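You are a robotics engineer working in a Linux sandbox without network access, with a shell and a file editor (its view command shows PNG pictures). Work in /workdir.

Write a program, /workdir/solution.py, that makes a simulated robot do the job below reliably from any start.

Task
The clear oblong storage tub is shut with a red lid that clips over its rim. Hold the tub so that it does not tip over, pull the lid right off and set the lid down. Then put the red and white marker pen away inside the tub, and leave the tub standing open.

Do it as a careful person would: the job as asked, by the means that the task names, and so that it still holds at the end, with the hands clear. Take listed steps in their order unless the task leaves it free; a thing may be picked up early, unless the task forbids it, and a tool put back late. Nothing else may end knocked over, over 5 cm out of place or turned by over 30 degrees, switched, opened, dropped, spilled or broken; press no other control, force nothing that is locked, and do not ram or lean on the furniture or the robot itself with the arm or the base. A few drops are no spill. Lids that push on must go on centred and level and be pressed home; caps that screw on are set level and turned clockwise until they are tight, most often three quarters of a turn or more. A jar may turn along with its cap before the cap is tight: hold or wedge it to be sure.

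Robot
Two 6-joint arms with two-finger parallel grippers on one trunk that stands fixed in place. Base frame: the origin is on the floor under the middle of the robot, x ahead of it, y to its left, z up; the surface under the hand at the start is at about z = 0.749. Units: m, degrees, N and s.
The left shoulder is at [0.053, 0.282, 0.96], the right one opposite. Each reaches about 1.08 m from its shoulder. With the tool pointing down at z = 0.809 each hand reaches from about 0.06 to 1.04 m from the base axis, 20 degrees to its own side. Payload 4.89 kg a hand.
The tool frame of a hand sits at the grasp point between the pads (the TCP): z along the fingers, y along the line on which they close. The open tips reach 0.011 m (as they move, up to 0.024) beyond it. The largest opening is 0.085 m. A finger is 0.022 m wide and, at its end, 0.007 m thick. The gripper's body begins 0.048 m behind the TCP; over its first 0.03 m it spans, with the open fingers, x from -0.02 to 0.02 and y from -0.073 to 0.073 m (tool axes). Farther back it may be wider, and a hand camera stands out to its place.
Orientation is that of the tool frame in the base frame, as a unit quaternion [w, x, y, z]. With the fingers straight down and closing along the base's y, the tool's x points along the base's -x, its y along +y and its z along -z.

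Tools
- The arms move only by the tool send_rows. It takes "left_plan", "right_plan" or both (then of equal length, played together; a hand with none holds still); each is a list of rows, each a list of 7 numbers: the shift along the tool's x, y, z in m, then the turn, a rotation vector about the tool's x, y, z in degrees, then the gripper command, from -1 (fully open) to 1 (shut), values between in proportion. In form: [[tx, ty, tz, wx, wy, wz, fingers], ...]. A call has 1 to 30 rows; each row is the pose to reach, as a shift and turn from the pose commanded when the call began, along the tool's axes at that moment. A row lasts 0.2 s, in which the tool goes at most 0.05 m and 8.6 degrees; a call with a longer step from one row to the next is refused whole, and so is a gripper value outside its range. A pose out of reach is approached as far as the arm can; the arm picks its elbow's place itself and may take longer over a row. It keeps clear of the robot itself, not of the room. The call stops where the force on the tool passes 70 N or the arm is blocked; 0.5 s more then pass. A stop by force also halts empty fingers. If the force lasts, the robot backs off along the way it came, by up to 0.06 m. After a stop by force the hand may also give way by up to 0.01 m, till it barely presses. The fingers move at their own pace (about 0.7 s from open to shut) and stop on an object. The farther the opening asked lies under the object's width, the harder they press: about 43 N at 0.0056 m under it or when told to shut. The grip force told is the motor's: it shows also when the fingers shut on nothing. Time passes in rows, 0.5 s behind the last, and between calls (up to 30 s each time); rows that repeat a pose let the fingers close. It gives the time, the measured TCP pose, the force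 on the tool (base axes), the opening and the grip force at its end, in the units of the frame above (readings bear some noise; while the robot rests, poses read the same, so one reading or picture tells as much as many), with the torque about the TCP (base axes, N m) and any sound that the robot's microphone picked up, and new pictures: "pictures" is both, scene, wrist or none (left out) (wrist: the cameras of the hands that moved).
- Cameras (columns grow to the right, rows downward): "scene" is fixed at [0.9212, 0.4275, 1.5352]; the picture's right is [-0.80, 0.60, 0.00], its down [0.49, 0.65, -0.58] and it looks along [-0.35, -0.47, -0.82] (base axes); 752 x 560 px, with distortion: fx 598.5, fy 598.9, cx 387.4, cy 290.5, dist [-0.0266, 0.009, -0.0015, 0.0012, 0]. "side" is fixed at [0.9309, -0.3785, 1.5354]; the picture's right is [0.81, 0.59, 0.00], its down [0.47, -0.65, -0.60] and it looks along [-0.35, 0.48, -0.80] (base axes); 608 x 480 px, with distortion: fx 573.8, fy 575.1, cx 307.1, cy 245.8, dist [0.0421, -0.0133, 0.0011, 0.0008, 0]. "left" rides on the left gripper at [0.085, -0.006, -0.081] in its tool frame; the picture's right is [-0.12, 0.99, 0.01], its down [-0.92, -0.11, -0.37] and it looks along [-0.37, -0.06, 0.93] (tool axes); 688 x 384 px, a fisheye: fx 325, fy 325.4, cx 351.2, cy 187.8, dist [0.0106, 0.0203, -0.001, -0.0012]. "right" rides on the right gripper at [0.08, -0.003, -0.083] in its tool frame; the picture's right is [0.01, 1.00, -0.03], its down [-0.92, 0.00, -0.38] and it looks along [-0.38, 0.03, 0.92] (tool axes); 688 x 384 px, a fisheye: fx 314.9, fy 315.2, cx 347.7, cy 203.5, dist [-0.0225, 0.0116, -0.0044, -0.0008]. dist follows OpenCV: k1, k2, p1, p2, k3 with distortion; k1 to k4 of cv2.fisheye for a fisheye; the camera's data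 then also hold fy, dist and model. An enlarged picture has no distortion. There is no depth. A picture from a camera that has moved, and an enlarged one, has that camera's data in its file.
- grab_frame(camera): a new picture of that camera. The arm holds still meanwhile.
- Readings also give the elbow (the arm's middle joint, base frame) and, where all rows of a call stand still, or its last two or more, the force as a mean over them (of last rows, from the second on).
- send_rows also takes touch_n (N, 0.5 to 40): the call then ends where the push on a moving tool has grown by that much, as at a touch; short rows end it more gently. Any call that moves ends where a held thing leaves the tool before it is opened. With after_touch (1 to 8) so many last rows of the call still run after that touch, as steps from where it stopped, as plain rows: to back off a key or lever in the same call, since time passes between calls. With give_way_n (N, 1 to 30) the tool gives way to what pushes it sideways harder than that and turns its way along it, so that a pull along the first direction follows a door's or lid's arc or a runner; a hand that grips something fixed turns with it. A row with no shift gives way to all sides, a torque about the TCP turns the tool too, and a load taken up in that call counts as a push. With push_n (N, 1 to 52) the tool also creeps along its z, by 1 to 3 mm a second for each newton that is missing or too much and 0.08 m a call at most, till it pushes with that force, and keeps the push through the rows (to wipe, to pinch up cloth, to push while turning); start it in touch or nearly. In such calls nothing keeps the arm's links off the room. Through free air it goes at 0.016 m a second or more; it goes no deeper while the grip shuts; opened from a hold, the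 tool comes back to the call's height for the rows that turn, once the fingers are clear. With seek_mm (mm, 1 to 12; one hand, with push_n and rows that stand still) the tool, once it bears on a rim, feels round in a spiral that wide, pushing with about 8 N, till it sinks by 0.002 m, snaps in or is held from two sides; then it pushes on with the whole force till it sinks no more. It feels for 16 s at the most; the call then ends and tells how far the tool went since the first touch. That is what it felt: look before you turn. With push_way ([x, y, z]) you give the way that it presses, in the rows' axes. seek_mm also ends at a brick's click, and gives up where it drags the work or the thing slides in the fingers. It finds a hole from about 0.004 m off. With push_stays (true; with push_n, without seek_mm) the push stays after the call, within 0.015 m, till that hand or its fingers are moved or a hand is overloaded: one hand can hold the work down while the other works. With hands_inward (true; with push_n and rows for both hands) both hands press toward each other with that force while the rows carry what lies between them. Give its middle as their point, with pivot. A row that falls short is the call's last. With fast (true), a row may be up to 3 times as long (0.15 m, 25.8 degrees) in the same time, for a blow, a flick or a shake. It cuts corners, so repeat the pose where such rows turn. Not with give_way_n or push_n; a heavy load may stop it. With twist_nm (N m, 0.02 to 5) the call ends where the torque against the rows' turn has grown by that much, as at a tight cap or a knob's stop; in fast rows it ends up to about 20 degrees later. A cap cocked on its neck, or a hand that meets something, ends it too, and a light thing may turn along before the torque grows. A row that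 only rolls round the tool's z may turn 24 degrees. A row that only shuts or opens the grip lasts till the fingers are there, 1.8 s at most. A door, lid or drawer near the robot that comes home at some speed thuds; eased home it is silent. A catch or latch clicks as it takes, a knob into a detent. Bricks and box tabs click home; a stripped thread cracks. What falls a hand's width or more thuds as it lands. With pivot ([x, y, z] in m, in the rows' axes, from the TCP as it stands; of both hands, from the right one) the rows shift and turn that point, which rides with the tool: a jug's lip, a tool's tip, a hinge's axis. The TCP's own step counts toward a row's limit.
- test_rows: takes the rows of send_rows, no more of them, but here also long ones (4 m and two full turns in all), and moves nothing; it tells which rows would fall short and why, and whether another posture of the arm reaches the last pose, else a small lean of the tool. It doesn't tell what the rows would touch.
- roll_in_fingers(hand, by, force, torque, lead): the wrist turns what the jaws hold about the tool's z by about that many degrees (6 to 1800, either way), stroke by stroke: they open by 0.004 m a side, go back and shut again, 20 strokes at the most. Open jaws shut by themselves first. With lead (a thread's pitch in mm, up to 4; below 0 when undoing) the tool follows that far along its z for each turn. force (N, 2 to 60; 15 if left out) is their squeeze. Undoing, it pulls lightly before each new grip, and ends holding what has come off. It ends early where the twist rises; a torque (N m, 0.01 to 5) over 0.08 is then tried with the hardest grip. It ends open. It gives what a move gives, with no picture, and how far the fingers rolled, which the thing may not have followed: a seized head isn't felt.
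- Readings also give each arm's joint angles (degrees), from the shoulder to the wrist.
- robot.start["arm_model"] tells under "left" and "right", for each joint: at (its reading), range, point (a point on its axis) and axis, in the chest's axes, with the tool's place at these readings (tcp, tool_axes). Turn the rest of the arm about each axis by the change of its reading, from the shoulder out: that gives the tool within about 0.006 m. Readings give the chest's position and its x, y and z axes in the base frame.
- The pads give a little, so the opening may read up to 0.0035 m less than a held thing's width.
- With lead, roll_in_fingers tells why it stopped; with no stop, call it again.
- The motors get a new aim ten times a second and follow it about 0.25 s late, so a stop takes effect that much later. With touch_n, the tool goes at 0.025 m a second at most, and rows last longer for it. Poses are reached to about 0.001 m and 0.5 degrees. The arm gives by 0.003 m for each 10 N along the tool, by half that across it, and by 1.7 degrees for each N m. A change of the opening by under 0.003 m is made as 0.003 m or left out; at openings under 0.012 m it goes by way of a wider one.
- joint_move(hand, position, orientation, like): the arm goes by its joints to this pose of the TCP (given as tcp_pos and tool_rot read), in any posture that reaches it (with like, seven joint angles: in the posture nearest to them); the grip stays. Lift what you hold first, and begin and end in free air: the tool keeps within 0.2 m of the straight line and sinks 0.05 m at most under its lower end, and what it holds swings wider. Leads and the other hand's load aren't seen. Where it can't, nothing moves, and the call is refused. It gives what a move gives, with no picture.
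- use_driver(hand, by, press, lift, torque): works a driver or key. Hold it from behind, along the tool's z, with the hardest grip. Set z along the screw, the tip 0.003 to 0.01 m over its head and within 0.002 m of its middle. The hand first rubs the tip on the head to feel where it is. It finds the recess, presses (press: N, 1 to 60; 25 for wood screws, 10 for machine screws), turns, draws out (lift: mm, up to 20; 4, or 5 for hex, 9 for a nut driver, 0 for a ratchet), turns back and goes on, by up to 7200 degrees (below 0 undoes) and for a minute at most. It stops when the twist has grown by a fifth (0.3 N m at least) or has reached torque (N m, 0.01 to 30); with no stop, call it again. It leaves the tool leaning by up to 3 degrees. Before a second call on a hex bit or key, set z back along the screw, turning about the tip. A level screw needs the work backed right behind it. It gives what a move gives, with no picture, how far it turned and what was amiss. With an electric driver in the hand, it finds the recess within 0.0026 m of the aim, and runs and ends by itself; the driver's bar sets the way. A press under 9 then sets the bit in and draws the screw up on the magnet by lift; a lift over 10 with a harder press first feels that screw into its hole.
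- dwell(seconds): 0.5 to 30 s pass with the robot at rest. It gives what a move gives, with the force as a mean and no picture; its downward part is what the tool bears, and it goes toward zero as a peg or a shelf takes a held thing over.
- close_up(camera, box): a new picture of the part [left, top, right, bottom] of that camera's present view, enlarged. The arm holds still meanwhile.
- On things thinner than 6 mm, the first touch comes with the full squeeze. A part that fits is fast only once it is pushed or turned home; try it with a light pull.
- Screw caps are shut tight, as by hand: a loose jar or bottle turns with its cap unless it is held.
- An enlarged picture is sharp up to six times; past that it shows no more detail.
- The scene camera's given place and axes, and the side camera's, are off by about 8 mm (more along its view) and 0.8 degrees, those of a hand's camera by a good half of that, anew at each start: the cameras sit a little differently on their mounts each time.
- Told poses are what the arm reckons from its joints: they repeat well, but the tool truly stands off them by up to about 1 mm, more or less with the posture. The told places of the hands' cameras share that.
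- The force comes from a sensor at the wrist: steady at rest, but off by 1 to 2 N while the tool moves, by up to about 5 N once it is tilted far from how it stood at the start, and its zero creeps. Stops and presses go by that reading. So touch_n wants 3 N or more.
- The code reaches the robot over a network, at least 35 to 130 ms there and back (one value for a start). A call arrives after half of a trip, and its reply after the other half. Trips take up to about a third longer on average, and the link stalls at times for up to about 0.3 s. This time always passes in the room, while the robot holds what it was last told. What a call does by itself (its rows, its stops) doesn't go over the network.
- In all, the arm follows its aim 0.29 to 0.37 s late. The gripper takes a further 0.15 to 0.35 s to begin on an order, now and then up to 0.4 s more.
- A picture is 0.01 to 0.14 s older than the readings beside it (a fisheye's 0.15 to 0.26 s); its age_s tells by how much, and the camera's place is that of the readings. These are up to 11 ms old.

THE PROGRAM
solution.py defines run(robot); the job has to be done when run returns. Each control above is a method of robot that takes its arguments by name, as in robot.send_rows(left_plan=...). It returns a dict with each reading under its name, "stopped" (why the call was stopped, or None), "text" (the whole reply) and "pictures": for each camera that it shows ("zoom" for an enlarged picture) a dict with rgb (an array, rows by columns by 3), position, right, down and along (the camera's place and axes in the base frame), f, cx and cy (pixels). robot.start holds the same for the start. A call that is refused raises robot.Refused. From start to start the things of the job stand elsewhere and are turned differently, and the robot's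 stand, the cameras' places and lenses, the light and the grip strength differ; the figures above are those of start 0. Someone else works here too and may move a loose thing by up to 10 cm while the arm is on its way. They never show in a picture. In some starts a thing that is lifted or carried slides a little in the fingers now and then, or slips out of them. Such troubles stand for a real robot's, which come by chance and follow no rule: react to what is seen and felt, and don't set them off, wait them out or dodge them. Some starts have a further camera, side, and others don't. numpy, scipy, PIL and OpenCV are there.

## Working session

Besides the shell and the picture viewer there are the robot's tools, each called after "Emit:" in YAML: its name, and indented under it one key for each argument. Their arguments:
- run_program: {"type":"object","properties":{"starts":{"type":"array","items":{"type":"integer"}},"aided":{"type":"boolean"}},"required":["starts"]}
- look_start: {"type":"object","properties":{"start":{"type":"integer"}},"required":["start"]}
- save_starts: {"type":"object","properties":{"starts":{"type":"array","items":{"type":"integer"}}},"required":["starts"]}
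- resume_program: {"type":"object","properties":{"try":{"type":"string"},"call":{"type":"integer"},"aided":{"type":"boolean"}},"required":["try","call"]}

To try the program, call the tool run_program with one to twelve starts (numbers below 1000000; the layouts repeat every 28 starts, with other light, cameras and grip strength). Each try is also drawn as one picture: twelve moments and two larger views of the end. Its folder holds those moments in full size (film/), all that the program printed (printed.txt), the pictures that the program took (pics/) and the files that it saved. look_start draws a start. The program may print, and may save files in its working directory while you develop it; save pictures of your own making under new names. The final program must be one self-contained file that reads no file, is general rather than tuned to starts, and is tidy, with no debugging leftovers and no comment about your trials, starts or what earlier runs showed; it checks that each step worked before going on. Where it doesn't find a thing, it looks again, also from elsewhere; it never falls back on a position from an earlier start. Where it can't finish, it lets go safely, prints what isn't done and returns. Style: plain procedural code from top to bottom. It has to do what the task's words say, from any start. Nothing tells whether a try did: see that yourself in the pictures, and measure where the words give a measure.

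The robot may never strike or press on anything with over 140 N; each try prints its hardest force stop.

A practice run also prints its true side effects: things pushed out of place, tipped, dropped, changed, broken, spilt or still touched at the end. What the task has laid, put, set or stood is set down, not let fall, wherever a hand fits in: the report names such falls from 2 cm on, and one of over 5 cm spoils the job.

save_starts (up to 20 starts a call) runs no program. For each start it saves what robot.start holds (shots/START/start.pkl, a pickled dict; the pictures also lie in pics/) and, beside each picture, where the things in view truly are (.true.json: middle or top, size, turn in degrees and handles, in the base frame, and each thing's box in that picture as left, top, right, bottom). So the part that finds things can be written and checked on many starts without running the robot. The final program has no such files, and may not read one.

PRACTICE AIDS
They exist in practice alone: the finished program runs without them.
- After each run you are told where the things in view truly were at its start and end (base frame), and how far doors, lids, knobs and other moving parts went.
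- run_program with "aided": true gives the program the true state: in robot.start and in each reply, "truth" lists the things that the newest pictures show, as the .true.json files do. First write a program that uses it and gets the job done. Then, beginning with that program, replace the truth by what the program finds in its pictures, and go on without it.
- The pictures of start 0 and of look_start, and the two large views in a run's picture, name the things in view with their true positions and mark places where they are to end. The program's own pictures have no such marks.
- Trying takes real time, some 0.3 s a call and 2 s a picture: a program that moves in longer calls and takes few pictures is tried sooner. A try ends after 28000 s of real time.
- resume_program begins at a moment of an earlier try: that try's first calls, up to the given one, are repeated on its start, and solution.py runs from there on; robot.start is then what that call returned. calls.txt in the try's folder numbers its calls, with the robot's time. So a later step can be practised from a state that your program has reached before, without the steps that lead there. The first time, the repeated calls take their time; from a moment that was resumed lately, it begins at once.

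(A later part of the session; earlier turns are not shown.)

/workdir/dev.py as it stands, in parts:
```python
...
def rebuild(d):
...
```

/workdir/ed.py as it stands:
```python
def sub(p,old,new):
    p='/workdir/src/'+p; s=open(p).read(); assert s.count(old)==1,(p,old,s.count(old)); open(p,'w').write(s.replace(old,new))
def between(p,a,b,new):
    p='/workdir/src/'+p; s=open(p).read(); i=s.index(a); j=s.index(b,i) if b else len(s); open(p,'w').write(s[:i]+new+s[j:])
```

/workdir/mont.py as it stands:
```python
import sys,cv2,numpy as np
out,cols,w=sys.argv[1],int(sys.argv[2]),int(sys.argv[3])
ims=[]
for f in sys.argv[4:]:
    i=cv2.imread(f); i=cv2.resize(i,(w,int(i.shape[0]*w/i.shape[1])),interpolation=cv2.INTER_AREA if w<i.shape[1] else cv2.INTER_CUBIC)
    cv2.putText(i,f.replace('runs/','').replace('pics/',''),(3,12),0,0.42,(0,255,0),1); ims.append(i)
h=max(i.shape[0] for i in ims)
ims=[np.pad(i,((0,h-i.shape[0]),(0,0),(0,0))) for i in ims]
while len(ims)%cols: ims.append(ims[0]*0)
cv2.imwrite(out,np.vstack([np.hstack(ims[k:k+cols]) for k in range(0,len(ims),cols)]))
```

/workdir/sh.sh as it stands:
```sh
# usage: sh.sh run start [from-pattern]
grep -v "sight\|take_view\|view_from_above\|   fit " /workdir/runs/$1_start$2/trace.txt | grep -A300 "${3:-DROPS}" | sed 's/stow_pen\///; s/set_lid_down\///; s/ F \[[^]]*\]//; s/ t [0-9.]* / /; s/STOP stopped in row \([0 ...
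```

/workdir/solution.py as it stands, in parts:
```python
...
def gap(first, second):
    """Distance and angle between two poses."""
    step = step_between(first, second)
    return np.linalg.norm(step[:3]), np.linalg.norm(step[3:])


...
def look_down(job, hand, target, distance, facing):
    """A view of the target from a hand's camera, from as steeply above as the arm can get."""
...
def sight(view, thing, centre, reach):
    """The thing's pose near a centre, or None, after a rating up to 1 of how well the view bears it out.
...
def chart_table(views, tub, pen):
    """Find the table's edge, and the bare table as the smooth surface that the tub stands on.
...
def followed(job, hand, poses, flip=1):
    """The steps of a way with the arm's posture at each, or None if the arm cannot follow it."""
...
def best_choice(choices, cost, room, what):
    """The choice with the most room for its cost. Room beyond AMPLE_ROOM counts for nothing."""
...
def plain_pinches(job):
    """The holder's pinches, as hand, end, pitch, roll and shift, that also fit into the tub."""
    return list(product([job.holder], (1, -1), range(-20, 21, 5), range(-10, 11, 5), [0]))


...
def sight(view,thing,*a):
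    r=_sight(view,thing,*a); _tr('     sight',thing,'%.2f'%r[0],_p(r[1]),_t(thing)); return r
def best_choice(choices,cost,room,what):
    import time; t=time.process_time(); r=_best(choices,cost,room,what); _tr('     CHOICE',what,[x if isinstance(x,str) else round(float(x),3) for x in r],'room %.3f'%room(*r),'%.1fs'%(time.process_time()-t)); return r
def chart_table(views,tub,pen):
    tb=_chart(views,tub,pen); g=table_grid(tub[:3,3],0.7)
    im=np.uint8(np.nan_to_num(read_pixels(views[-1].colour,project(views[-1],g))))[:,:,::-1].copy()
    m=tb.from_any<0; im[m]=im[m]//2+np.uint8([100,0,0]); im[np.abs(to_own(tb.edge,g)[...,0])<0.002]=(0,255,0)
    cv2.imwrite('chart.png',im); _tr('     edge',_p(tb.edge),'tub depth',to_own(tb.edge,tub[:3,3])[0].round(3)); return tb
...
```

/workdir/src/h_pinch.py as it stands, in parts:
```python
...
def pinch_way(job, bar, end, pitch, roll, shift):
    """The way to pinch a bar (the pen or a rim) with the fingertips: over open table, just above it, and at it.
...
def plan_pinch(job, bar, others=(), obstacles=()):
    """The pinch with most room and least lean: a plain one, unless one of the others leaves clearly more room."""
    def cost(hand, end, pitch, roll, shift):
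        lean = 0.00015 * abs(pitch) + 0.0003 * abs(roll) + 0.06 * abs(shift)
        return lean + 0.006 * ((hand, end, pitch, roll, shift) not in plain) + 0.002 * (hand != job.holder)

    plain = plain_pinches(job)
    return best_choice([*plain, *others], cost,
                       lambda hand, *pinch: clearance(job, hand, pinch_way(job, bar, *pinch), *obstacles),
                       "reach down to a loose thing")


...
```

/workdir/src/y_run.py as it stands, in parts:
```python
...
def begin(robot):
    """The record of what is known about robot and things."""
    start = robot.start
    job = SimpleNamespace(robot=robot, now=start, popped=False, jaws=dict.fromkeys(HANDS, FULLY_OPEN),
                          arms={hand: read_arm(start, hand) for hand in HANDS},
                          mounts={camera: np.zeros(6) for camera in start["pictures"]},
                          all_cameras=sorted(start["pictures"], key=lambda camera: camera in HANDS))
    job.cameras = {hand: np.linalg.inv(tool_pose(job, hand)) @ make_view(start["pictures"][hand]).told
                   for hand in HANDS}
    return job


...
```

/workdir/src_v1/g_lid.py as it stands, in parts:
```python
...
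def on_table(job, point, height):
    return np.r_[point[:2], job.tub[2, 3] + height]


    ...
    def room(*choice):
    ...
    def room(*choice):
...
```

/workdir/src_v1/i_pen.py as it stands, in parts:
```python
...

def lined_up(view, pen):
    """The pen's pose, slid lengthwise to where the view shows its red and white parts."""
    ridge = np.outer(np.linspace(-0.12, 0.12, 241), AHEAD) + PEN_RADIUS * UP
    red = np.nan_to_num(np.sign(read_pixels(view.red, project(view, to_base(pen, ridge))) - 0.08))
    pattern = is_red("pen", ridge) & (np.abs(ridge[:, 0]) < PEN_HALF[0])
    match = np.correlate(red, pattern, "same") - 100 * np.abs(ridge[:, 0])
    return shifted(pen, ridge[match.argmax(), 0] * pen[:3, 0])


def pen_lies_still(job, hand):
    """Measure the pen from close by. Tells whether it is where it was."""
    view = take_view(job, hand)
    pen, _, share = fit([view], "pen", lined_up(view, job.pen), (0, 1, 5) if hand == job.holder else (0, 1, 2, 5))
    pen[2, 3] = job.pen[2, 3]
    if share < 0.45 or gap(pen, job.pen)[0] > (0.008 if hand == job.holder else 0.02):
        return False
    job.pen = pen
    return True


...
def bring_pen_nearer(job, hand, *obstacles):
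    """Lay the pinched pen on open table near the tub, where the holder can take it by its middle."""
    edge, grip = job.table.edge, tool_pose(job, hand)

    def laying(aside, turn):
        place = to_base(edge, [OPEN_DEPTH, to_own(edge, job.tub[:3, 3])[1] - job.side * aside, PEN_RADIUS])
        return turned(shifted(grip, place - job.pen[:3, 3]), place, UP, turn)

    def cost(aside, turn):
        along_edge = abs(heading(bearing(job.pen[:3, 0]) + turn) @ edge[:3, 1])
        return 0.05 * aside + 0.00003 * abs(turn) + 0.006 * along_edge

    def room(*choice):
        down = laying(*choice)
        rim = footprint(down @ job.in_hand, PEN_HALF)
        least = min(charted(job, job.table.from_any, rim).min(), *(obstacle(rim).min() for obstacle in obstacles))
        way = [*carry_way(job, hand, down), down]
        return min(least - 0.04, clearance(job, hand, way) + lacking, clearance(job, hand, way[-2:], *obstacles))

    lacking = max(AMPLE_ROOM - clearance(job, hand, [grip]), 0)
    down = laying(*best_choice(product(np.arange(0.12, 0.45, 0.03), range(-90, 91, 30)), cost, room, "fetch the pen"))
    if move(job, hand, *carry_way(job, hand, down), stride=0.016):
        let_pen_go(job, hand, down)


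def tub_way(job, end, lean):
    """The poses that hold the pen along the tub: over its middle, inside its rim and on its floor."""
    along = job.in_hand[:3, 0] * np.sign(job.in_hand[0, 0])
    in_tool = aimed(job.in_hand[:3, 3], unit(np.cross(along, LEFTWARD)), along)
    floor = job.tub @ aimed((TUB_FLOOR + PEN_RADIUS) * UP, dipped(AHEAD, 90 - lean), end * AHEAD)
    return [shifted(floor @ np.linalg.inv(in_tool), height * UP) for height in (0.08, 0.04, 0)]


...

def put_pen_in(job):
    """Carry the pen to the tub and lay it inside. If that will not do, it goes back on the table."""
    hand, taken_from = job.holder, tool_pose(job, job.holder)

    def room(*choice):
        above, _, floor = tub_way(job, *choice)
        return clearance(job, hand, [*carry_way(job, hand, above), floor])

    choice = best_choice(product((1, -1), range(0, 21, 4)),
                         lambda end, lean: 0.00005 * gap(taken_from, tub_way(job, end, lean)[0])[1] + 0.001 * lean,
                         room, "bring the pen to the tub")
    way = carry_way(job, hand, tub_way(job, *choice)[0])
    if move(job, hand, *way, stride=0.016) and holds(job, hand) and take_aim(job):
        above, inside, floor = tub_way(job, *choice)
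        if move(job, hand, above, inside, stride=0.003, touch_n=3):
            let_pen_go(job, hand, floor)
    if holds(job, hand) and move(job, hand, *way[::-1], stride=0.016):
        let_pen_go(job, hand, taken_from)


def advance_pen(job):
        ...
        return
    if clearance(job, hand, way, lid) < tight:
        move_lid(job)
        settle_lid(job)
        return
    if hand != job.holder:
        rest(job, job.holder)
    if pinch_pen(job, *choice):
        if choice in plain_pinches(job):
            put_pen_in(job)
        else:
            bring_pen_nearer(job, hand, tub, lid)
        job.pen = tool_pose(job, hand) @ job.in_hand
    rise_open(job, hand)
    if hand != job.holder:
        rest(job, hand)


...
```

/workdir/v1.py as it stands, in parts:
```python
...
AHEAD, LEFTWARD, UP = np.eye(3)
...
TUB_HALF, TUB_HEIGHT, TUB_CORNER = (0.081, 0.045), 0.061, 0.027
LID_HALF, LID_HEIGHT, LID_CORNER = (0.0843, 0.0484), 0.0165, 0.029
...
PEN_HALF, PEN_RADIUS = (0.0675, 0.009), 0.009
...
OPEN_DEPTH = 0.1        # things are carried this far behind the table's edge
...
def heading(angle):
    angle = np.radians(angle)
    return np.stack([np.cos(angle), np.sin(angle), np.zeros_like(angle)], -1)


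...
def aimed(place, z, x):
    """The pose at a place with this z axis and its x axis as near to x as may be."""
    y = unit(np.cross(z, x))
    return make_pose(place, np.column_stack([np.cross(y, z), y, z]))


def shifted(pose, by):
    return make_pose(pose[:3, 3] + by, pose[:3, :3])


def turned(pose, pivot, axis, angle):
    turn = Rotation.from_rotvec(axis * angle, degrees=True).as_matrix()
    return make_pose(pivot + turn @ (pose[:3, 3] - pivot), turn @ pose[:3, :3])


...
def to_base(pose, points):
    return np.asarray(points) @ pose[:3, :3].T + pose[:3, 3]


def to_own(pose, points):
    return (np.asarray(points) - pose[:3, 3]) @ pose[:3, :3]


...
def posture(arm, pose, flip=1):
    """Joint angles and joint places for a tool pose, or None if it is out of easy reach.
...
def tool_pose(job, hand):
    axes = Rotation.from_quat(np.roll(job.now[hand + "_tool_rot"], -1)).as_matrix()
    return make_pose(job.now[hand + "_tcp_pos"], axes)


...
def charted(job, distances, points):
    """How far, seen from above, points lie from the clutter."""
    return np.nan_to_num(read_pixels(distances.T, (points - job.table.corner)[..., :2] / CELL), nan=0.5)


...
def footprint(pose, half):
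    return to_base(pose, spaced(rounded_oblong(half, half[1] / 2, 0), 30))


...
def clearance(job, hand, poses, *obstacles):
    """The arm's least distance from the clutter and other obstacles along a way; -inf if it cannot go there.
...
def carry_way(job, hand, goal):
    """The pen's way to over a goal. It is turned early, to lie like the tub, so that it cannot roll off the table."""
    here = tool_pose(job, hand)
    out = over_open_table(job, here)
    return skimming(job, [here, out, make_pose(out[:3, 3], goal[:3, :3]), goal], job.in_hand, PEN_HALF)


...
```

```bash
cd /workdir && cat ed.py && python - <<'E'
from ed import *
sub('src/i_pen.py','if share < 0.45 or gap','if share < 0.28 or gap')
sub('src/i_pen.py','return 0.05 * aside + 0.00003','return 0.05 * abs(aside - 0.1) + 0.00003')
sub('src/i_pen.py','np.arange(0.12, 0.45, 0.03)','np.arange(-0.3, 0.46, 0.03)')
sub('src/i_pen.py','''        job.pen = tool_pose(job, hand) @ job.in_hand
    rise_open''','''        job.pen = tool_pose(job, hand) @ job.in_hand
    else:
        job.next_end = -pinch[0]
    rise_open''')
sub('src/h_pinch.py','''    """The pinch with most room and least lean: a plain one, unless one of the others leaves clearly more room."""
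    def cost(hand, end, pitch, roll, shift):
        lean = 0.00015 * abs(pitch) + 0.0003 * abs(roll) + 0.06 * abs(shift)
''','''    """The pinch with most room and least lean: a plain one, unless one of the others leaves clearly more room.

    After a miss the other end is preferred, which gives the camera another view.
    """
    def cost(hand, end, pitch, roll, shift):
        lean = 0.00015 * abs(pitch) + 0.0003 * abs(roll) + 0.06 * abs(shift) + 0.001 * (end != job.next_end)
''')
sub('src/y_run.py','popped=False, jaws','popped=False, next_end=1, jaws')
E
cat src/f_tub.py; sed -n 1,90p src/g_lid.py
```

```text
def sub(p,old,new):
    p='/workdir/src/'+p; s=open(p).read(); assert s.count(old)==1,(p,old,s.count(old)); open(p,'w').write(s.replace(old,new))
def between(p,a,b,new):
    p='/workdir/src/'+p; s=open(p).read(); i=s.index(a); j=s.index(b,i) if b else len(s); open(p,'w').write(s[:i]+new+s[j:])
# ---------------------------------------------------------------- holding the tub

def holder_way(tub):
    """The holder's way to the tub's near end: in free air, looking, in front of it, and gripping."""
    grip = aimed([-0.05, 0, 0.021], dipped(AHEAD, 24), UP)
    return [tub @ shifted(grip, by) for by in ([-0.095, 0, 0.16], [-0.095, 0, 0.06], [-0.075, 0, 0], [0, 0, 0])]


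def survey(job):
    """Find lid and pen roughly, and give the tub to the arm that one of its ends points at."""
    job.lid = search(job, "lid", ROUGH_TABLE_Z + LID_SEAT, HANDS)
    job.pen = search(job, "pen", ROUGH_TABLE_Z + PEN_RADIUS, HANDS)
    job.holder, job.opener = sorted(HANDS, key=lambda hand: abs(to_own(job.lid, job.arms[hand].base)[1]))
    job.side = 1 if job.holder == "left" else -1
    rest(job, job.opener)


def facing_away(job, pose):
    """Of an oblong's two like poses, the one whose x points away from the holder's shoulder."""
    outward = pose[:3, 3] - job.arms[job.holder].base
    return pose if pose[:3, 0] @ outward > 0 else turned(pose, pose[:3, 3], UP, 180)


def measure_shut_tub(job, views):
    """Fit the lid, and the mount of the holder's camera, to the views. Tells whether they all agree."""
    lid, mount, share = fit(views, "lid", job.lid, (0, 1, 2, 5), job.mounts[job.holder])
    if share > 0.65:
        job.lid, job.mounts[job.holder] = facing_away(job, lid), mount
        job.tub = shifted(job.lid, -LID_SEAT * UP)
    return share > 0.65


def view_shut_tub(job, spread):
    """Look down on the lid from three sides. Tells whether it was seen to lie still."""
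    job.top_views = []
    for turn in (spread, 0, -spread):
        facing = heading(bearing(facing_away(job, job.lid)[:3, 0]) + job.side * turn)
        job.top_views.append(look_down(job, job.holder, job.lid[:3, 3], 0.3, facing))
        _, lid = sight(job.top_views[-1], "lid", job.lid[:3, 3], 0.14)
        if lid is not None:
            job.lid = lid
    return measure_shut_tub(job, job.top_views)


def close_in_on_tub(job):
    """Slip the jaws round the tub, measuring it at each stage, and grip it. Tells whether it is held."""
    hand, views = job.holder, list(job.top_views)
    for stage, stride in (1, 0.02), (2, 0.01), (3, 0.005):
        if not move(job, hand, holder_way(job.tub)[stage], stride=stride, touch_n=6):
            return False
        views.append(take_view(job, hand))
        if not measure_shut_tub(job, views):
            return False
    set_jaws(job, hand, 0)
    return abs(opening(job, hand) - TUB_WAIST) < 0.004


def leave_tub(job):
    """Open the holder and take it back the way it came."""
    set_jaws(job, job.holder, FULLY_OPEN)
    free, _, front, _ = holder_way(job.tub)
    if tool_pose(job, job.holder)[2, 3] < front[2, 3] + 0.02:
        travel(job, job.holder, front, stride=0.008)
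    travel(job, job.holder, free)


def hold_tub(job):
    for attempt in range(TRIES):
        if not view_shut_tub(job, 80 - 12 * attempt):
            job.lid = search(job, "lid", job.lid[2, 3], [job.holder])
            continue
        way = holder_way(job.tub)
        job.flip = -1 if followed(job, job.holder, way, -1) else 1
        swing_to(job, job.holder, way[0], job.flip)
        if close_in_on_tub(job):
            job.home = job.tub
            return
        leave_tub(job)
    raise Setback("the tub could not be gripped")


def slide_tub(job, tub):
    """Slide the held tub over the table."""
    if not np.allclose(job.tub, tub):
        travel(job, job.holder, holder_way(tub)[-1], stride=0.008, swing=2.5)
    job.tub = tub


def release_tub(job):
    slide_tub(job, job.home)
    leave_tub(job)


# ---------------------------------------------------------------- the lid

def clamp_pose(job, lid, dip):
    """The opener's pose with one finger over and one under the lid's long edge."""
    inward = job.side * LEFTWARD
    z = dipped(inward, dip)
    return lid @ aimed(-0.0387 * inward + 0.006 * UP - TIP * z, z, -AHEAD)


def opener_way(job, lid):
    """The opener's way: in free air, beside the lid, clamping, peeling it about its far edge, and lifting it."""
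    inward = job.side * lid[:3, 1]
    clamp = clamp_pose(job, lid, 30)
    beside = shifted(clamp, -0.05 * clamp[:3, 2])
    free = shifted(beside, 0.17 * UP + 0.08 * level(job.arms[job.opener].base - beside[:3, 3]))
    hinge = lid[:3, 3] + 0.046 * inward + 0.01 * UP
    peel = [turned(clamp, hinge, np.cross(UP, inward), angle) for angle in (5, 10, 15, 20)]
    return [free, beside, clamp, *peel, shifted(peel[-1], 0.025 * UP + 0.008 * inward)]


def chart_strip(job):
    """Have the opener look over the table on its side of the tub, and chart it."""
    target = to_base(job.tub, [0.03, -0.28 * job.side, 0])
    view = look_down(job, job.opener, target, 0.44, job.tub[:3, 0])
    _, pen = sight(view, "pen", on_table(job, job.pen[:3, 3], PEN_RADIUS), 0.25)
    if pen is not None:
        job.pen = pen
    job.table = chart_table([*job.top_views, view], job.tub, job.pen)


def on_table(job, point, height):
    return np.r_[point[:2], job.tub[2, 3] + height]


def plan_opening(job):
    """The nearest place for the tub where the opener reaches its lid with room to spare."""
    edge, pen = job.table.edge, footprint(job.pen, PEN_HALF)

    def placed(slide, pull, turn):
        return shifted(turned(job.home, job.home[:3, 3], UP, turn), -edge[:3, :2] @ [pull, job.side * slide])

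    def room(*choice):
        tub = placed(*choice)
        arm_room = clearance(job, job.opener, opener_way(job, shifted(tub, LID_SEAT * UP)))
        slide = [holder_way(job.home)[-1], holder_way(tub)[-1]]
        if arm_room == -np.inf or not followed(job, job.holder, slide, job.flip):
            return -np.inf
        from_pen = min(beyond(step, LID_HALF, pen).min() for step in filled_in([job.home, tub], 0.04, 15))
        return min(arm_room, charted(job, job.table.from_any, footprint(tub, LID_HALF)).min(), from_pen - 0.01)

    pulls = np.arange(0, max(depth_of(job, job.home[:3, 3]) - 0.085, 0.01), 0.03)
    return placed(*best_choice(product(np.arange(0, 0.31, 0.02), pulls, range(-40, 41, 5)),
                               lambda slide, pull, turn: 0.06 * (slide + pull) + 0.0002 * abs(turn),
                               room, "reach the lid with the other hand"))


def pull_lid_off(job):
    """Peel the lid off the held tub. It is off once it has popped or has come up with the hand."""
    hand = job.opener
    chart_strip(job)
    slide_tub(job, plan_opening(job))
    job.lid = shifted(job.tub, LID_SEAT * UP)
    free, beside, clamp, *peel = opener_way(job, job.lid)
    swing_to(job, hand, free)
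    job.jaws[hand] = AJAR
    for _ in range(TRIES):
        travel(job, hand, beside)
        move(job, hand, clamp, stride=0.003, touch_n=5)
        set_jaws(job, hand, 0)
        job.popped = False
        lifted = holds(job, hand) and move(job, hand, *peel, stride=0.003, swing=2) and holds(job, hand)
        if lifted or job.popped:
            return
        unclamp(job)
    raise Setback("the lid did not come off")


def unclamp(job):
    """Open the opener, keeping its lower finger where it is, and draw it back level."""
    hand = job.opener
    here = tool_pose(job, hand)
    eased = shifted(here, (AJAR - opening(job, hand)) / 2 * np.sign(here[2, 1]) * here[:3, 1] + 0.001 * UP)
    job.jaws[hand] = AJAR
    move(job, hand, eased, stride=0.002)
    travel(job, hand, shifted(eased, -0.04 * level(here[:3, 2])), stride=0.004)


def lay_way(job, lid):
    """The opener's way with the lid: clear of the tub, just above a spot, down on it, and away empty."""
    clear = clamp_pose(job, job.tub @ shifted(np.eye(4), [0.01, -0.11 * job.side, 0.085]), 38)Traceback (most recent call last):
  File "<stdin>", line 2, in <module>
  File "/workdir/ed.py", line 2, in sub
    p='/workdir/src/'+p; s=open(p).read(); assert s.count(old)==1,(p,old,s.count(old)); open(p,'w').write(s.replace(old,new))
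                           ~~~~^^^
FileNotFoundError: [Errno 2] No such file or directory: '/workdir/src/src/i_pen.py'
```

```bash
cd /workdir && python - <<'E'
from ed import *
sub('i_pen.py','if share < 0.45 or gap','if share < 0.28 or gap')
sub('i_pen.py','return 0.05 * aside + 0.00003','return 0.05 * abs(aside - 0.1) + 0.00003')
sub('i_pen.py','np.arange(0.12, 0.45, 0.03)','np.arange(-0.3, 0.46, 0.03)')
sub('i_pen.py','''        job.pen = tool_pose(job, hand) @ job.in_hand
    rise_open''','''        job.pen = tool_pose(job, hand) @ job.in_hand
    else:
        job.next_end = -pinch[0]
    rise_open''')
sub('h_pinch.py','''    """The pinch with most room and least lean: a plain one, unless one of the others leaves clearly more room."""
    def cost(hand, end, pitch, roll, shift):
        lean = 0.00015 * abs(pitch) + 0.0003 * abs(roll) + 0.06 * abs(shift)
''','''    """The pinch with most room and least lean: a plain one, unless one of the others leaves clearly more room.

    After a miss the other end is preferred, which gives the camera another view.
    """
    def cost(hand, end, pitch, roll, shift):
        lean = 0.00015 * abs(pitch) + 0.0003 * abs(roll) + 0.06 * abs(shift) + 0.001 * (end != job.next_end)
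''')
sub('y_run.py','popped=False, jaws','popped=False, next_end=1, jaws')
E
cat src/*.py > solution.py; awk 'length>120' src/[a-y]_*.py; python mont.py m0.png 3 600 $(for n in 14 15 16; do ls runs/027_start$n/film/* | tail -1; done); ls runs/027_start14/film
```

```text
00_0s.png
01_1s.png
02_21s.png
03_35s.png
04_54s.png
05_62s.png
06_81s.png
07_93s.png
08_116s.png
09_133s.png
10_161s.png
11_172s.png
```

Emit:
run_program:
  starts: [17,65,45,93]
  aided: true

```text
start 17: the program ran to its end; ended at 195 s after 96 calls; force stops 0; side effects: none; picture: runs/029_start17/film.png
truly, at the start (base frame, m): trimmings tub middle [0.856, 0.075, 0.771], turned -53.0 degrees; marker pen middle [0.851, -0.132, 0.75], turned 20.0 degrees; small spray bottle trigger middle [0.777, -0.295, 0.921], turned to -0.0 degrees (shut 0.0, open 20.0); small spray bottle middle [0.797, -0.319, 0.853], turned -49.0 degrees; hand vacuum power button middle [0.487, -0.531, 0.893], slid to -0.0 (shut 0.0, open 0.002); box lid middle [0.891, -0.244, 0.833], turned -138.0 degrees; hand vacuum middle [0.559, -0.496, 0.817], turned -154.0 degrees
truly, at the end (base frame, m): trimmings tub middle [0.856, 0.075, 0.771], turned -53.0 degrees; marker pen middle [1.003, 0.176, 0.75], turned 20.0 degrees; ball of twine middle [1.17, 0.213, 0.776], turned -149.0 degrees; gold sequin jar cap middle [1.04, -0.15, 0.814], turned -81.0 degrees; glue brush middle [1.277, 0.219, 0.746], turned -112.0 degrees; gold sequin jar middle [1.04, -0.15, 0.779], turned -81.0 degrees; hand vacuum power button middle [0.487, -0.531, 0.893], slid to -0.0 (shut 0.0, open 0.002); white glue pot middle [1.278, 0.048, 0.764], turned -137.0 degrees; box lid middle [0.891, -0.244, 0.833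], turned -138.0 degrees; gift box middle [0.891, -0.244, 0.787], turned -138.0 degrees; lid middle [0.676, -0.146, 0.754], turned -78.0 degrees; hand vacuum middle [0.559, -0.496, 0.817], turned -154.0 degrees; wood slice middle [1.268, -0.14, 0.75], turned -138.0 degrees
truly, parts that move: small spray bottle trigger turns from 0 (shut) to 20 (open) degrees: -0 at the start, -0 to -0 on the way, -0 at the end; hand vacuum power button slides from 0 (shut) to 2 (open) mm: -0 at the start, -0 to -0 on the way, -0 at the end; kitchen scale tare button slides from 0 (shut) to 2 (open) mm: -0 at the start, -0 to -0 on the way, -0 at the end; top pedestal drawer slides from 0 (shut) to 455 (open) mm: 0 at the start, 0 to 0 on the way, 0 at the end; ink pad lid turns from 0 (shut) to 178 (open) degrees: -0 at the start, -0 to -0 on the way, -0 at the end
Stopped, because there is no way to bring the pen to the tub. Not done: putting the pen into the tub.

start 65: the program ran to its end; ended at 184 s after 83 calls; force stops 0; side effects: none; picture: runs/029_start65/film.png
truly, at the start (base frame, m): trimmings tub middle [0.572, 0.601, 0.771], turned -3.0 degrees; marker pen middle [0.584, 0.317, 0.75], turned -7.0 degrees; hand vacuum power button middle [0.729, -0.086, 0.893], slid to -0.0 (shut 0.0, open 0.002); lid middle [0.572, 0.601, 0.8], turned -3.0 degrees; hand vacuum middle [0.709, -0.009, 0.817], turned -76.0 degrees; small spray bottle trigger middle [0.73, 0.269, 0.921], turned to -0.0 degrees (shut 0.0, open 20.0); small spray bottle middle [0.755, 0.252, 0.853], turned -33.0 degrees; ball of twine middle [0.661, 0.83, 0.777], turned -49.0 degrees
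truly, at the end (base frame, m): trimmings tub middle [0.572, 0.601, 0.771], turned -2.0 degrees; marker pen middle [0.574, 0.603, 0.754], turned 178.0 degrees; small spray bottle trigger middle [0.73, 0.269, 0.921], turned to -0.0 degrees (shut 0.0, open 20.0)
truly, parts that move: hand vacuum power button slides from 0 (shut) to 2 (open) mm: -0 at the start, -0 to -0 on the way, -0 at the end; small spray bottle trigger turns from 0 (shut) to 20 (open) degrees: -0 at the start, -0 to -0 on the way, -0 at the end; top pedestal drawer slides from 0 (shut) to 455 (open) mm: 0 at the start, 0 to 0 on the way, 0 at the end; kitchen scale tare button slides from 0 (shut) to 2 (open) mm: -0 at the start, -0 to -0 on the way, -0 at the end
The lid lies on the table, and the pen is inside the open tub.

start 45: the program ran to its end; ended at 248 s after 118 calls; force stops 0; side effects: none; picture: runs/029_start45/film.png
truly, at the start (base frame, m): trimmings tub middle [0.856, 0.075, 0.771], turned -53.0 degrees; marker pen middle [0.851, -0.132, 0.75], turned 20.0 degrees; small spray bottle trigger middle [0.777, -0.295, 0.921], turned to -0.0 degrees (shut 0.0, open 20.0); small spray bottle middle [0.797, -0.319, 0.853], turned -49.0 degrees; hand vacuum power button middle [0.487, -0.531, 0.893], slid to -0.0 (shut 0.0, open 0.002); box lid middle [0.891, -0.244, 0.833], turned -138.0 degrees; hand vacuum middle [0.559, -0.496, 0.817], turned -154.0 degrees; gift box middle [0.891, -0.244, 0.787], turned -138.0 degrees; kitchen scale tare button middle [0.754, -0.501, 0.76], slid to -0.0 (shut 0.0, open 0.002)
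truly, at the end (base frame, m): trimmings tub middle [0.857, 0.073, 0.771], turned -53.0 degrees; marker pen middle [0.856, 0.071, 0.754], turned -53.0 degrees; hand vacuum power button middle [0.487, -0.531, 0.893], slid to -0.0 (shut 0.0, open 0.002); hand vacuum middle [0.559, -0.496, 0.817], turned -154.0 degrees; small spray bottle trigger middle [0.777, -0.295, 0.921], turned to -0.0 degrees (shut 0.0, open 20.0)
truly, parts that move: small spray bottle trigger turns from 0 (shut) to 20 (open) degrees: -0 at the start, -0 to -0 on the way, -0 at the end; hand vacuum power button slides from 0 (shut) to 2 (open) mm: -0 at the start, -0 to -0 on the way, -0 at the end; kitchen scale tare button slides from 0 (shut) to 2 (open) mm: -0 at the start, -0 to -0 on the way, -0 at the end; top pedestal drawer slides from 0 (shut) to 455 (open) mm: 0 at the start, 0 to 0 on the way, 0 at the end; ink pad lid turns from 0 (shut) to 178 (open) degrees: -0 at the start, -0 to -0 on the way, -0 at the end
The lid lies on the table, and the pen is inside the open tub.

start 93: the program ran to its end; ended at 178 s after 83 calls; force stops 0; side effects: none; picture: runs/029_start93/film.png
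truly, at the start (base frame, m): trimmings tub middle [0.572, 0.601, 0.771], turned -3.0 degrees; marker pen middle [0.584, 0.317, 0.75], turned -7.0 degrees; lid middle [0.572, 0.601, 0.8], turned -3.0 degrees; hand vacuum power button middle [0.729, -0.086, 0.893], slid to -0.0 (shut 0.0, open 0.002); small spray bottle trigger middle [0.73, 0.269, 0.921], turned to -0.0 degrees (shut 0.0, open 20.0); hand vacuum middle [0.709, -0.009, 0.817], turned -76.0 degrees; small spray bottle middle [0.755, 0.252, 0.853], turned -33.0 degrees
truly, at the end (base frame, m): trimmings tub middle [0.572, 0.602, 0.771], turned -4.0 degrees; marker pen middle [0.574, 0.603, 0.754], turned 176.0 degrees; small spray bottle trigger middle [0.73, 0.269, 0.921], turned to -0.0 degrees (shut 0.0, open 20.0)
truly, parts that move: hand vacuum power button slides from 0 (shut) to 2 (open) mm: -0 at the start, -0 to -0 on the way, -0 at the end; small spray bottle trigger turns from 0 (shut) to 20 (open) degrees: -0 at the start, -0 to -0 on the way, -0 at the end
The lid lies on the table, and the pen is inside the open tub.
```

View /workdir/m0.png

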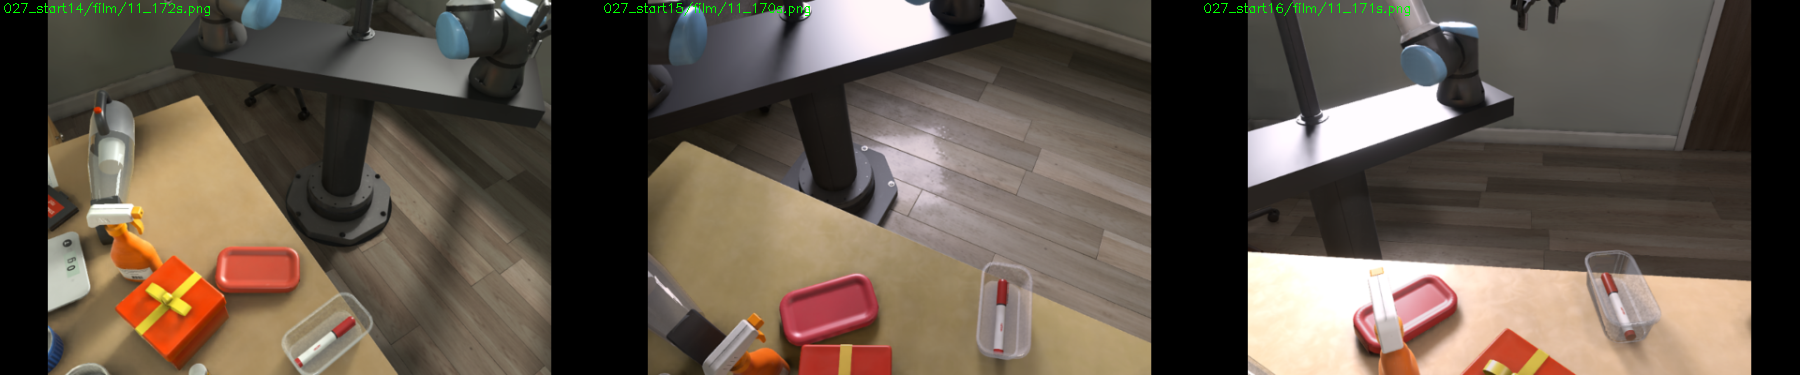

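```bash
cd /workdir && sh sh.sh 029 17 "LOCATED pen" | head -50; echo; sh sh.sh 029 45 "LOCATED pen" | grep -v close | head -60
```

```text
     LOCATED pen [ 0.8501 -0.1306  0.7497] yaw 19.8 pitch 1.2 tilt 1 | true [0.851, -0.132, 0.75] 20.0 tilt 0 z [0.741, 0.759]
     CHOICE reach down to a loose thing ['left', 1.0, -40.0, 0.0, -0.05] room 0.023 0.4s
63 advance_pen/pinch_pen/hover_over/swing_to l [0.7034, -0.0915, 0.8869] w 0.0852  
65 advance_pen/pinch_pen/hover_over/travel/move l [0.7656, -0.1606, 0.7973] w 0.0364  
     close [ 0.8492 -0.131   0.7502] yaw 19.8 pitch -0.0 | true [0.851, -0.132, 0.75] 20.0 tilt 0 z [0.741, 0.759]
67 advance_pen/pinch_pen/reach_down/move l [0.7902, -0.1525, 0.7667] w 0.0364  
     close [ 0.8498 -0.1308  0.7502] yaw 19.7 pitch 0.0 | true [0.851, -0.132, 0.75] 20.0 tilt 0 z [0.741, 0.759]
69 advance_pen/pinch_pen/set_jaws l [0.7901, -0.1526, 0.7668] w 0.0168  
     CHOICE fetch the pen [-0.18, 0.0] room 0.007 1.9s
70 advance_pen/bring_pen_nearer/move l [0.8597, 0.0702, 0.8498] w 0.0168  
71 advance_pen/bring_pen_nearer/move l [0.9423, 0.1585, 0.8021] w 0.0168  
72 advance_pen/bring_pen_nearer/let_pen_go/move l [0.9426, 0.1567, 0.7675] w 0.0168  
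73 advance_pen/bring_pen_nearer/let_pen_go/move l [0.9434, 0.1566, 0.7696] w 0.0236  
74 advance_pen/rise_open/move l [0.9592, 0.1395, 0.8908] w 0.0236  
75 advance_pen/rise_open/set_jaws l [0.9593, 0.1395, 0.8909] w 0.0852  
     LOCATED pen [1.0026 0.1782 0.7494] yaw 19.9 pitch 1.5 tilt 1 | true [1.003, 0.177, 0.75] 20.0 tilt 0 z [0.741, 0.759]
     CHOICE reach down to a loose thing ['left', 1.0, -20.0, 0.0, 0.0] room 0.048 0.0s
85 advance_pen/pinch_pen/hover_over/swing_to l [0.9908, 0.1677, 0.8878] w 0.0852  
87 advance_pen/pinch_pen/hover_over/travel/move l [0.9859, 0.1723, 0.7978] w 0.0364  
     close [1.0026 0.1782 0.7502] yaw 19.9 pitch -0.0 | true [1.003, 0.177, 0.75] 20.0 tilt 0 z [0.741, 0.759]
89 advance_pen/pinch_pen/reach_down/move l [0.9972, 0.1761, 0.7679] w 0.0364  
     close [1.0025 0.1779 0.7502] yaw 19.8 pitch 0.0 | true [1.003, 0.177, 0.75] 20.0 tilt 0 z [0.741, 0.759]
91 advance_pen/pinch_pen/set_jaws l [0.9972, 0.176, 0.7681] w 0.0168  
92 let_go/move l [0.9973, 0.1759, 0.7681] w 0.0168 TOUCH 3
93 let_go/set_jaws l [0.9973, 0.1759, 0.768] w 0.0284  
94 let_go/move l [0.9652, 0.1647, 0.8619] w 0.0284  
95 let_go/set_jaws r [0.3899, -0.4199, 1.1001] w 0.0852  
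96 let_go/move r [0.3902, -0.4202, 1.1997] w 0.0852  

     LOCATED pen [ 0.8489 -0.13    0.7496] yaw 19.7 pitch 1.2 tilt 1 | true [0.851, -0.132, 0.75] 20.0 tilt 0 z [0.741, 0.759]
     CHOICE reach down to a loose thing ['left', 1.0, -50.0, 15.0, -0.05] room -0.001 0.8s
56 advance_pen/pinch_pen/hover_over/swing_to l [0.6853, -0.1073, 0.8872] w 0.0853  
58 advance_pen/pinch_pen/hover_over/travel/move l [0.7509, -0.1787, 0.7971] w 0.0363  
60 advance_pen/pinch_pen/reach_down/move l [0.7823, -0.1603, 0.7686] w 0.0363 TOUCH 20
62 advance_pen/pinch_pen/set_jaws l [0.7822, -0.1603, 0.7685] w 0.0168  
     CHOICE fetch the pen [0.45, 0.0] room 0.006 2.0s
63 advance_pen/bring_pen_nearer/move l [0.5851, -0.1814, 0.8044] w 0.0168  
64 advance_pen/bring_pen_nearer/move l [0.4675, -0.2722, 0.8048] w 0.0168  
65 advance_pen/bring_pen_nearer/let_pen_go/move l [0.4673, -0.272, 0.7686] w 0.0168  
66 advance_pen/bring_pen_nearer/let_pen_go/move l [0.4675, -0.2721, 0.7704] w 0.0235  
67 advance_pen/rise_open/move l [0.4834, -0.2887, 0.8904] w 0.0235  
68 advance_pen/rise_open/set_jaws l [0.4833, -0.2887, 0.8904] w 0.0853  
     LOCATED pen [ 0.5345 -0.2417  0.749 ] yaw 19.5 pitch 1.0 tilt 1 | true [0.536, -0.244, 0.75] 20.0 tilt 0 z [0.741, 0.759]
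     CHOICE reach down to a loose thing ['left', 1.0, 0.0, 0.0, 0.0] room 0.076 0.0s
78 advance_pen/pinch_pen/hover_over/swing_to l [0.5347, -0.2423, 0.8839] w 0.0853  
80 advance_pen/pinch_pen/hover_over/travel/move l [0.5345, -0.2417, 0.7947] w 0.0359  
82 advance_pen/rise_open/move l [0.5361, -0.2423, 0.8904] w 0.0359  
83 advance_pen/rise_open/set_jaws l [0.5361, -0.2424, 0.8903] w 0.0853  
     LOCATED pen [ 0.4662 -0.27    0.7502] yaw 18.8 pitch 0.7 tilt 1 | true [0.468, -0.273, 0.75] 19.0 tilt 0 z [0.741, 0.759]
     CHOICE reach down to a loose thing ['left', -1.0, 0.0, 0.0, 0.0] room 0.095 0.0s
93 advance_pen/pinch_pen/hover_over/swing_to l [0.4834, -0.2895, 0.8839] w 0.0853  
95 advance_pen/pinch_pen/hover_over/travel/move l [0.4661, -0.2698, 0.7945] w 0.0363  
97 advance_pen/pinch_pen/reach_down/move l [0.4671, -0.2713, 0.7643] w 0.0363  
99 advance_pen/pinch_pen/set_jaws l [0.4671, -0.2713, 0.7646] w 0.0168  
     CHOICE bring the pen to the tub [-1.0, 0.0] room 0.039 0.0s
100 advance_pen/put_pen_in/move l [0.6299, -0.145, 0.8002] w 0.0164  
101 advance_pen/put_pen_in/move l [0.8536, 0.0758, 0.8484] w 0.0164  
103 advance_pen/put_pen_in/move l [0.8576, 0.0705, 0.809] w 0.0164  
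104 advance_pen/put_pen_in/let_pen_go/move l [0.8582, 0.0712, 0.7785] w 0.0164 TOUCH 20
105 advance_pen/put_pen_in/let_pen_go/move l [0.8582, 0.0711, 0.7806] w 0.0231  
106 advance_pen/rise_open/move l [0.8689, 0.0581, 0.8899] w 0.0231  
107 advance_pen/rise_open/set_jaws l [0.8689, 0.0582, 0.89] w 0.0853  
     LOCATED pen [0.8576 0.0704 0.753 ] yaw -53.8 pitch -0.5 tilt 1 | true [0.856, 0.071, 0.754] -53.0 tilt 0 z [0.745, 0.763]
117 rest/swing_to l [0.3896, 0.4197, 1.1001] w 0.0853  
```

```bash
cd /workdir && cat > t7.py <<'E'
from dev import *
job=rebuild('029_start17'); job.next_end=1
print(job.arms['left'].limits)
job.lid=aimed(np.array([0.676,-0.146,job.tub[2,3]+0.006]),UP,heading(-78))
tub, lid = partial(from_block, job.tub, TUB_HALF, TUB_HEIGHT), partial(from_block, job.lid, LID_HALF, LID_HEIGHT)
hand='left'
grip=pinch_way(job,job.pen,1,-40,0,-0.05)[-1]
job.now[hand+'_tcp_pos']=grip[:3,3]; job.now[hand+'_tool_rot']=np.roll(Rotation.from_matrix(grip[:3,:3]).as_quat(),1)
job.in_hand=np.linalg.inv(grip)@job.pen
edge=job.table.edge
def laying(aside, turn):
    place = to_base(edge, [OPEN_DEPTH, to_own(edge, job.tub[:3, 3])[1] - job.side * aside, PEN_RADIUS])
    return turned(shifted(grip, place - job.pen[:3, 3]), place, UP, turn)
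print(posture(job.arms[hand],grip).joints)
for aside in (0.12,0.15):
  for turn in range(-90,91,30):
    down=laying(aside,turn); rim = footprint(down @ job.in_hand, PEN_HALF); way = [*carry_way(job, hand, down), down]
    p=posture(job.arms[hand],down)
    print(aside,turn,np.round([charted(job, job.table.from_any, rim).min(),tub(rim).min(),lid(rim).min(),clearance(job, hand, way),clearance(job, hand, way[-2:], tub,lid)],3),p and p.joints.round())
E
python t7.py; grep -h "CHOICE set" runs/029_start45/trace.txt;  python mont.py m0.png 2 700 runs/029_start17/chart.png runs/029_start45/chart.png
```

```text
[[-170.  170.]
 [ -95.  112.]
 [   0.    0.]
 [   2.  164.]
 [ -66.  273.]
 [-170.  170.]
 [-175.  175.]]
[  38.0293   72.4265    0.       44.3583  140.74    123.0444 -129.1725]
0.12 -90 [ 0.097  0.047  0.073   -inf -0.006] [  9.  52.   0.  89. 163.  56. 126.]
0.12 -60 [0.096 0.051 0.063  -inf 0.038] [ 16.  51.   0.  97. 186.  75. 161.]
0.12 -30 [0.118 0.023 0.036 0.021 0.014] [  27.   53.    0.   94.  185.  101. -167.]
0.12 0 [0.147 0.007 0.014 0.021 0.01 ] [  35.   57.    0.   79.  162.  122. -133.]
0.12 30 [0.147 0.006 0.024 0.021 0.008] [ 37.  66.   0.  53. 121. 130. -93.]
0.12 60 [0.118 0.02  0.05   -inf  -inf] None
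0.12 90 [0.097 0.047 0.073  -inf  -inf] None
0.15 -90 [0.1   0.077 0.045  -inf 0.016] [ 11.  51.   0.  91. 166.  57. 128.]
0.15 -60 [0.094 0.081 0.034  -inf 0.024] [ 19.  51.   0.  99. 188.  77. 163.]
0.15 -30 [ 0.107  0.053  0.011  0.021 -0.007] [  29.   52.    0.   95.  185.  102. -165.]
0.15 0 [ 0.136  0.037  0.     0.021 -0.012] [  37.   57.    0.   80.  161.  123. -130.]
0.15 30 [ 0.151  0.036  0.     0.021 -0.012] [ 39.  65.   0.  53. 119. 130. -91.]
0.15 60 [0.125 0.05  0.024  -inf  -inf] None
0.15 90 [0.1   0.077 0.045  -inf  -inf] None
     CHOICE set the lid down [0.28, 0.12, -30.0] room 0.021 0.3s
```

View /workdir/m0.png

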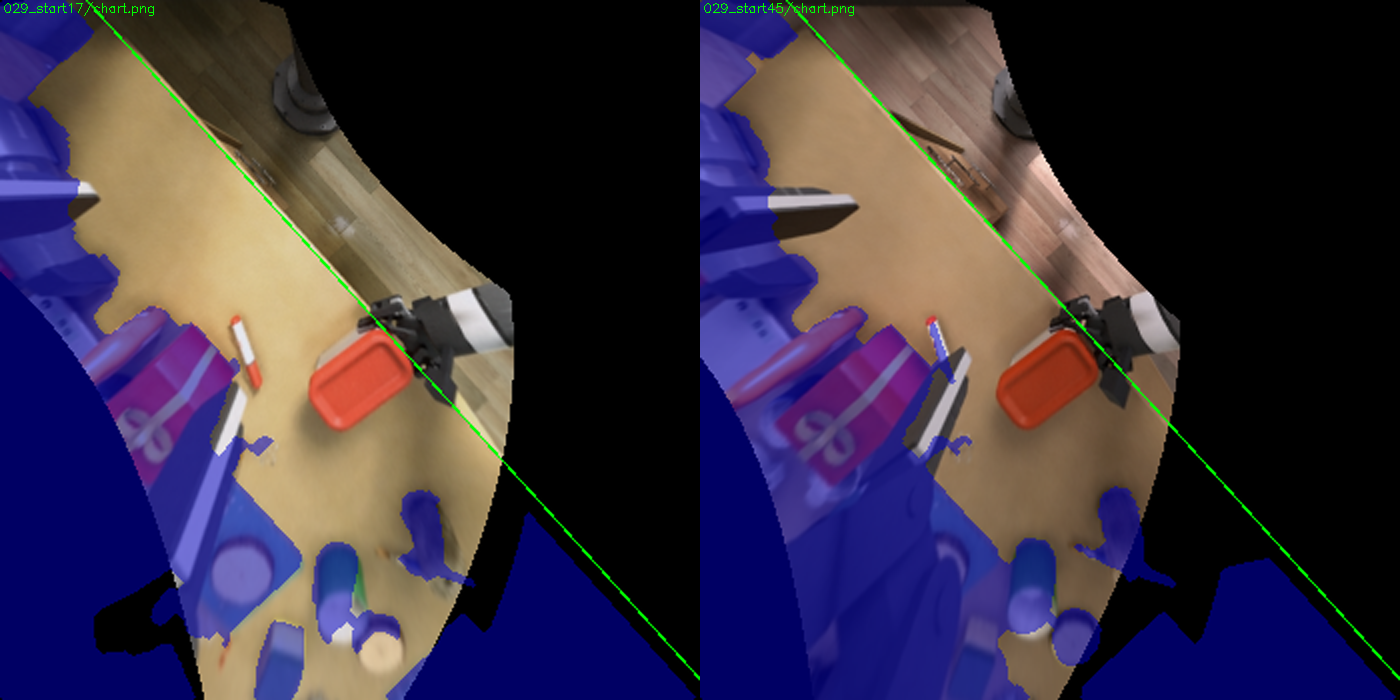

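```bash
cd /workdir && grep "sight pen" runs/029_start45/trace.txt | cut -c1-150;  for f in runs/02[3-9]*/trace.txt; do echo $(basename $(dirname $f)) $(grep -A1 "chart_strip.*take_view" $f | grep "sight pen" | cut -c1-62); done | sort -k4 | head -12
```

```text
     sight pen 0.93 [ 0.8388 -0.1113  0.759 ] yaw 19.3 pitch 0.0 | true [0.851, -0.132, 0.75] 20.0 tilt 0 z [0.741, 0.759]
     sight pen 0.57 None | true [0.851, -0.132, 0.75] 20.0 tilt 0 z [0.741, 0.759]
     sight pen 0.95 [ 0.8353 -0.1163  0.7493] yaw 19.3 pitch 0.0 | true [0.851, -0.132, 0.75] 20.0 tilt 0 z [0.741, 0.759]
025_start65
029_start45 sight pen 0.57 None | true [0.851, -0.132, 0.75] 20.0 til
026_start87 sight pen 0.57 [ 0.5307 -0.1542 0.766 ] yaw -80.4 pitch
025_start68 sight pen 0.64 [ 0.588 -0.0935 0.7687] yaw -130.2 pitch
024_start86 sight pen 0.73 [0.7754 0.0757 0.7655] yaw -112.1 pitch 0.
023_start60 sight pen 0.77 [ 0.7631 -0.0902 0.758 ] yaw 4.2 pitch 0.
023_start37 sight pen 0.77 [0.5825 0.3184 0.7492] yaw -7.3 pitch 0.0
025_start63 sight pen 0.78 [ 0.7801 -0.0252 0.7619] yaw 139.2 pitch
026_start68 sight pen 0.81 [ 0.5879 -0.0934 0.7684] yaw -130.2 pitch
025_start64 sight pen 0.81 [ 0.732 -0.031 0.7699] yaw -61.6 pitch
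024_start88 sight pen 0.81 [ 0.7543 -0.1024 0.7579] yaw 4.1 pitch 0.
023_start41 sight pen 0.82 [ 0.7085 -0.2298 0.7582] yaw 71.2 pitch 0
```

```bash
cd /workdir && python - <<'E'
from ed import *
sub('g_lid.py','''    view = look_down(job, job.opener, target, 0.44, job.tub[:3, 0])
    _, pen = sight(view, "pen", on_table(job, job.pen[:3, 3], PEN_RADIUS), 0.25)
    if pen is not None:
        job.pen = pen
    job.table = chart_table([*job.top_views, view], job.tub, job.pen)
''','''    views = [*job.top_views, look_down(job, job.opener, target, 0.44, job.tub[:3, 0])]
    for view in reversed(views):
        _, pen = sight(view, "pen", on_table(job, job.pen[:3, 3], PEN_RADIUS), 0.25)
        if pen is not None:
            job.pen = pen
            break
    job.table = chart_table(views, job.tub, job.pen)
''')
sub('i_pen.py','''        down = laying(*choice)
        rim = footprint(down @ job.in_hand, PEN_HALF)
''','''        down = laying(*choice)
        pen = down @ job.in_hand
        if not any(followed(job, job.holder, pinch_way(job, pen, end, 0, 0, 0)) for end in (1, -1)):
            return -np.inf
        rim = footprint(pen, PEN_HALF)
''')
sub('i_pen.py','np.arange(-0.3, 0.46, 0.03)','np.arange(-0.3, 0.52, 0.03)')
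between('i_pen.py','def put_pen_in(job):','    way = carry_way(job, hand, tub_way(job, *choice)[0])','''def room_to_tub(job, end, lean):
    above, _, floor = tub_way(job, end, lean)
    return clearance(job, job.holder, [*carry_way(job, job.holder, above), floor])


def put_pen_in(job):
    """Carry the pen to the tub and lay it inside. If that will not do, it goes back on the table."""
    hand, taken_from = job.holder, tool_pose(job, job.holder)

    def cost(end, lean):
        return 0.00005 * gap(taken_from, tub_way(job, end, lean)[0])[1] + 0.001 * lean

    choice = best_choice(TUB_ENTRIES, cost, partial(room_to_tub, job), "bring the pen to the tub")
''')
sub('i_pen.py','''        if choice in plain_pinches(job):
''','''        if choice in plain_pinches(job) and any(room_to_tub(job, *entry) > -np.inf for entry in TUB_ENTRIES):
''')
sub('i_pen.py','''def lined_up(view, pen):''','''# The ways to hold the pen in the tub: the tub's end that the camera points to, and the hand's lean.
TUB_ENTRIES = list(product((1, -1), range(0, 21, 4)))


def lined_up(view, pen):''')
E
cat src/*.py > solution.py; awk 'length>120' src/[a-y]_*.py; python -c "import solution"
```

```text
(no output)
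```

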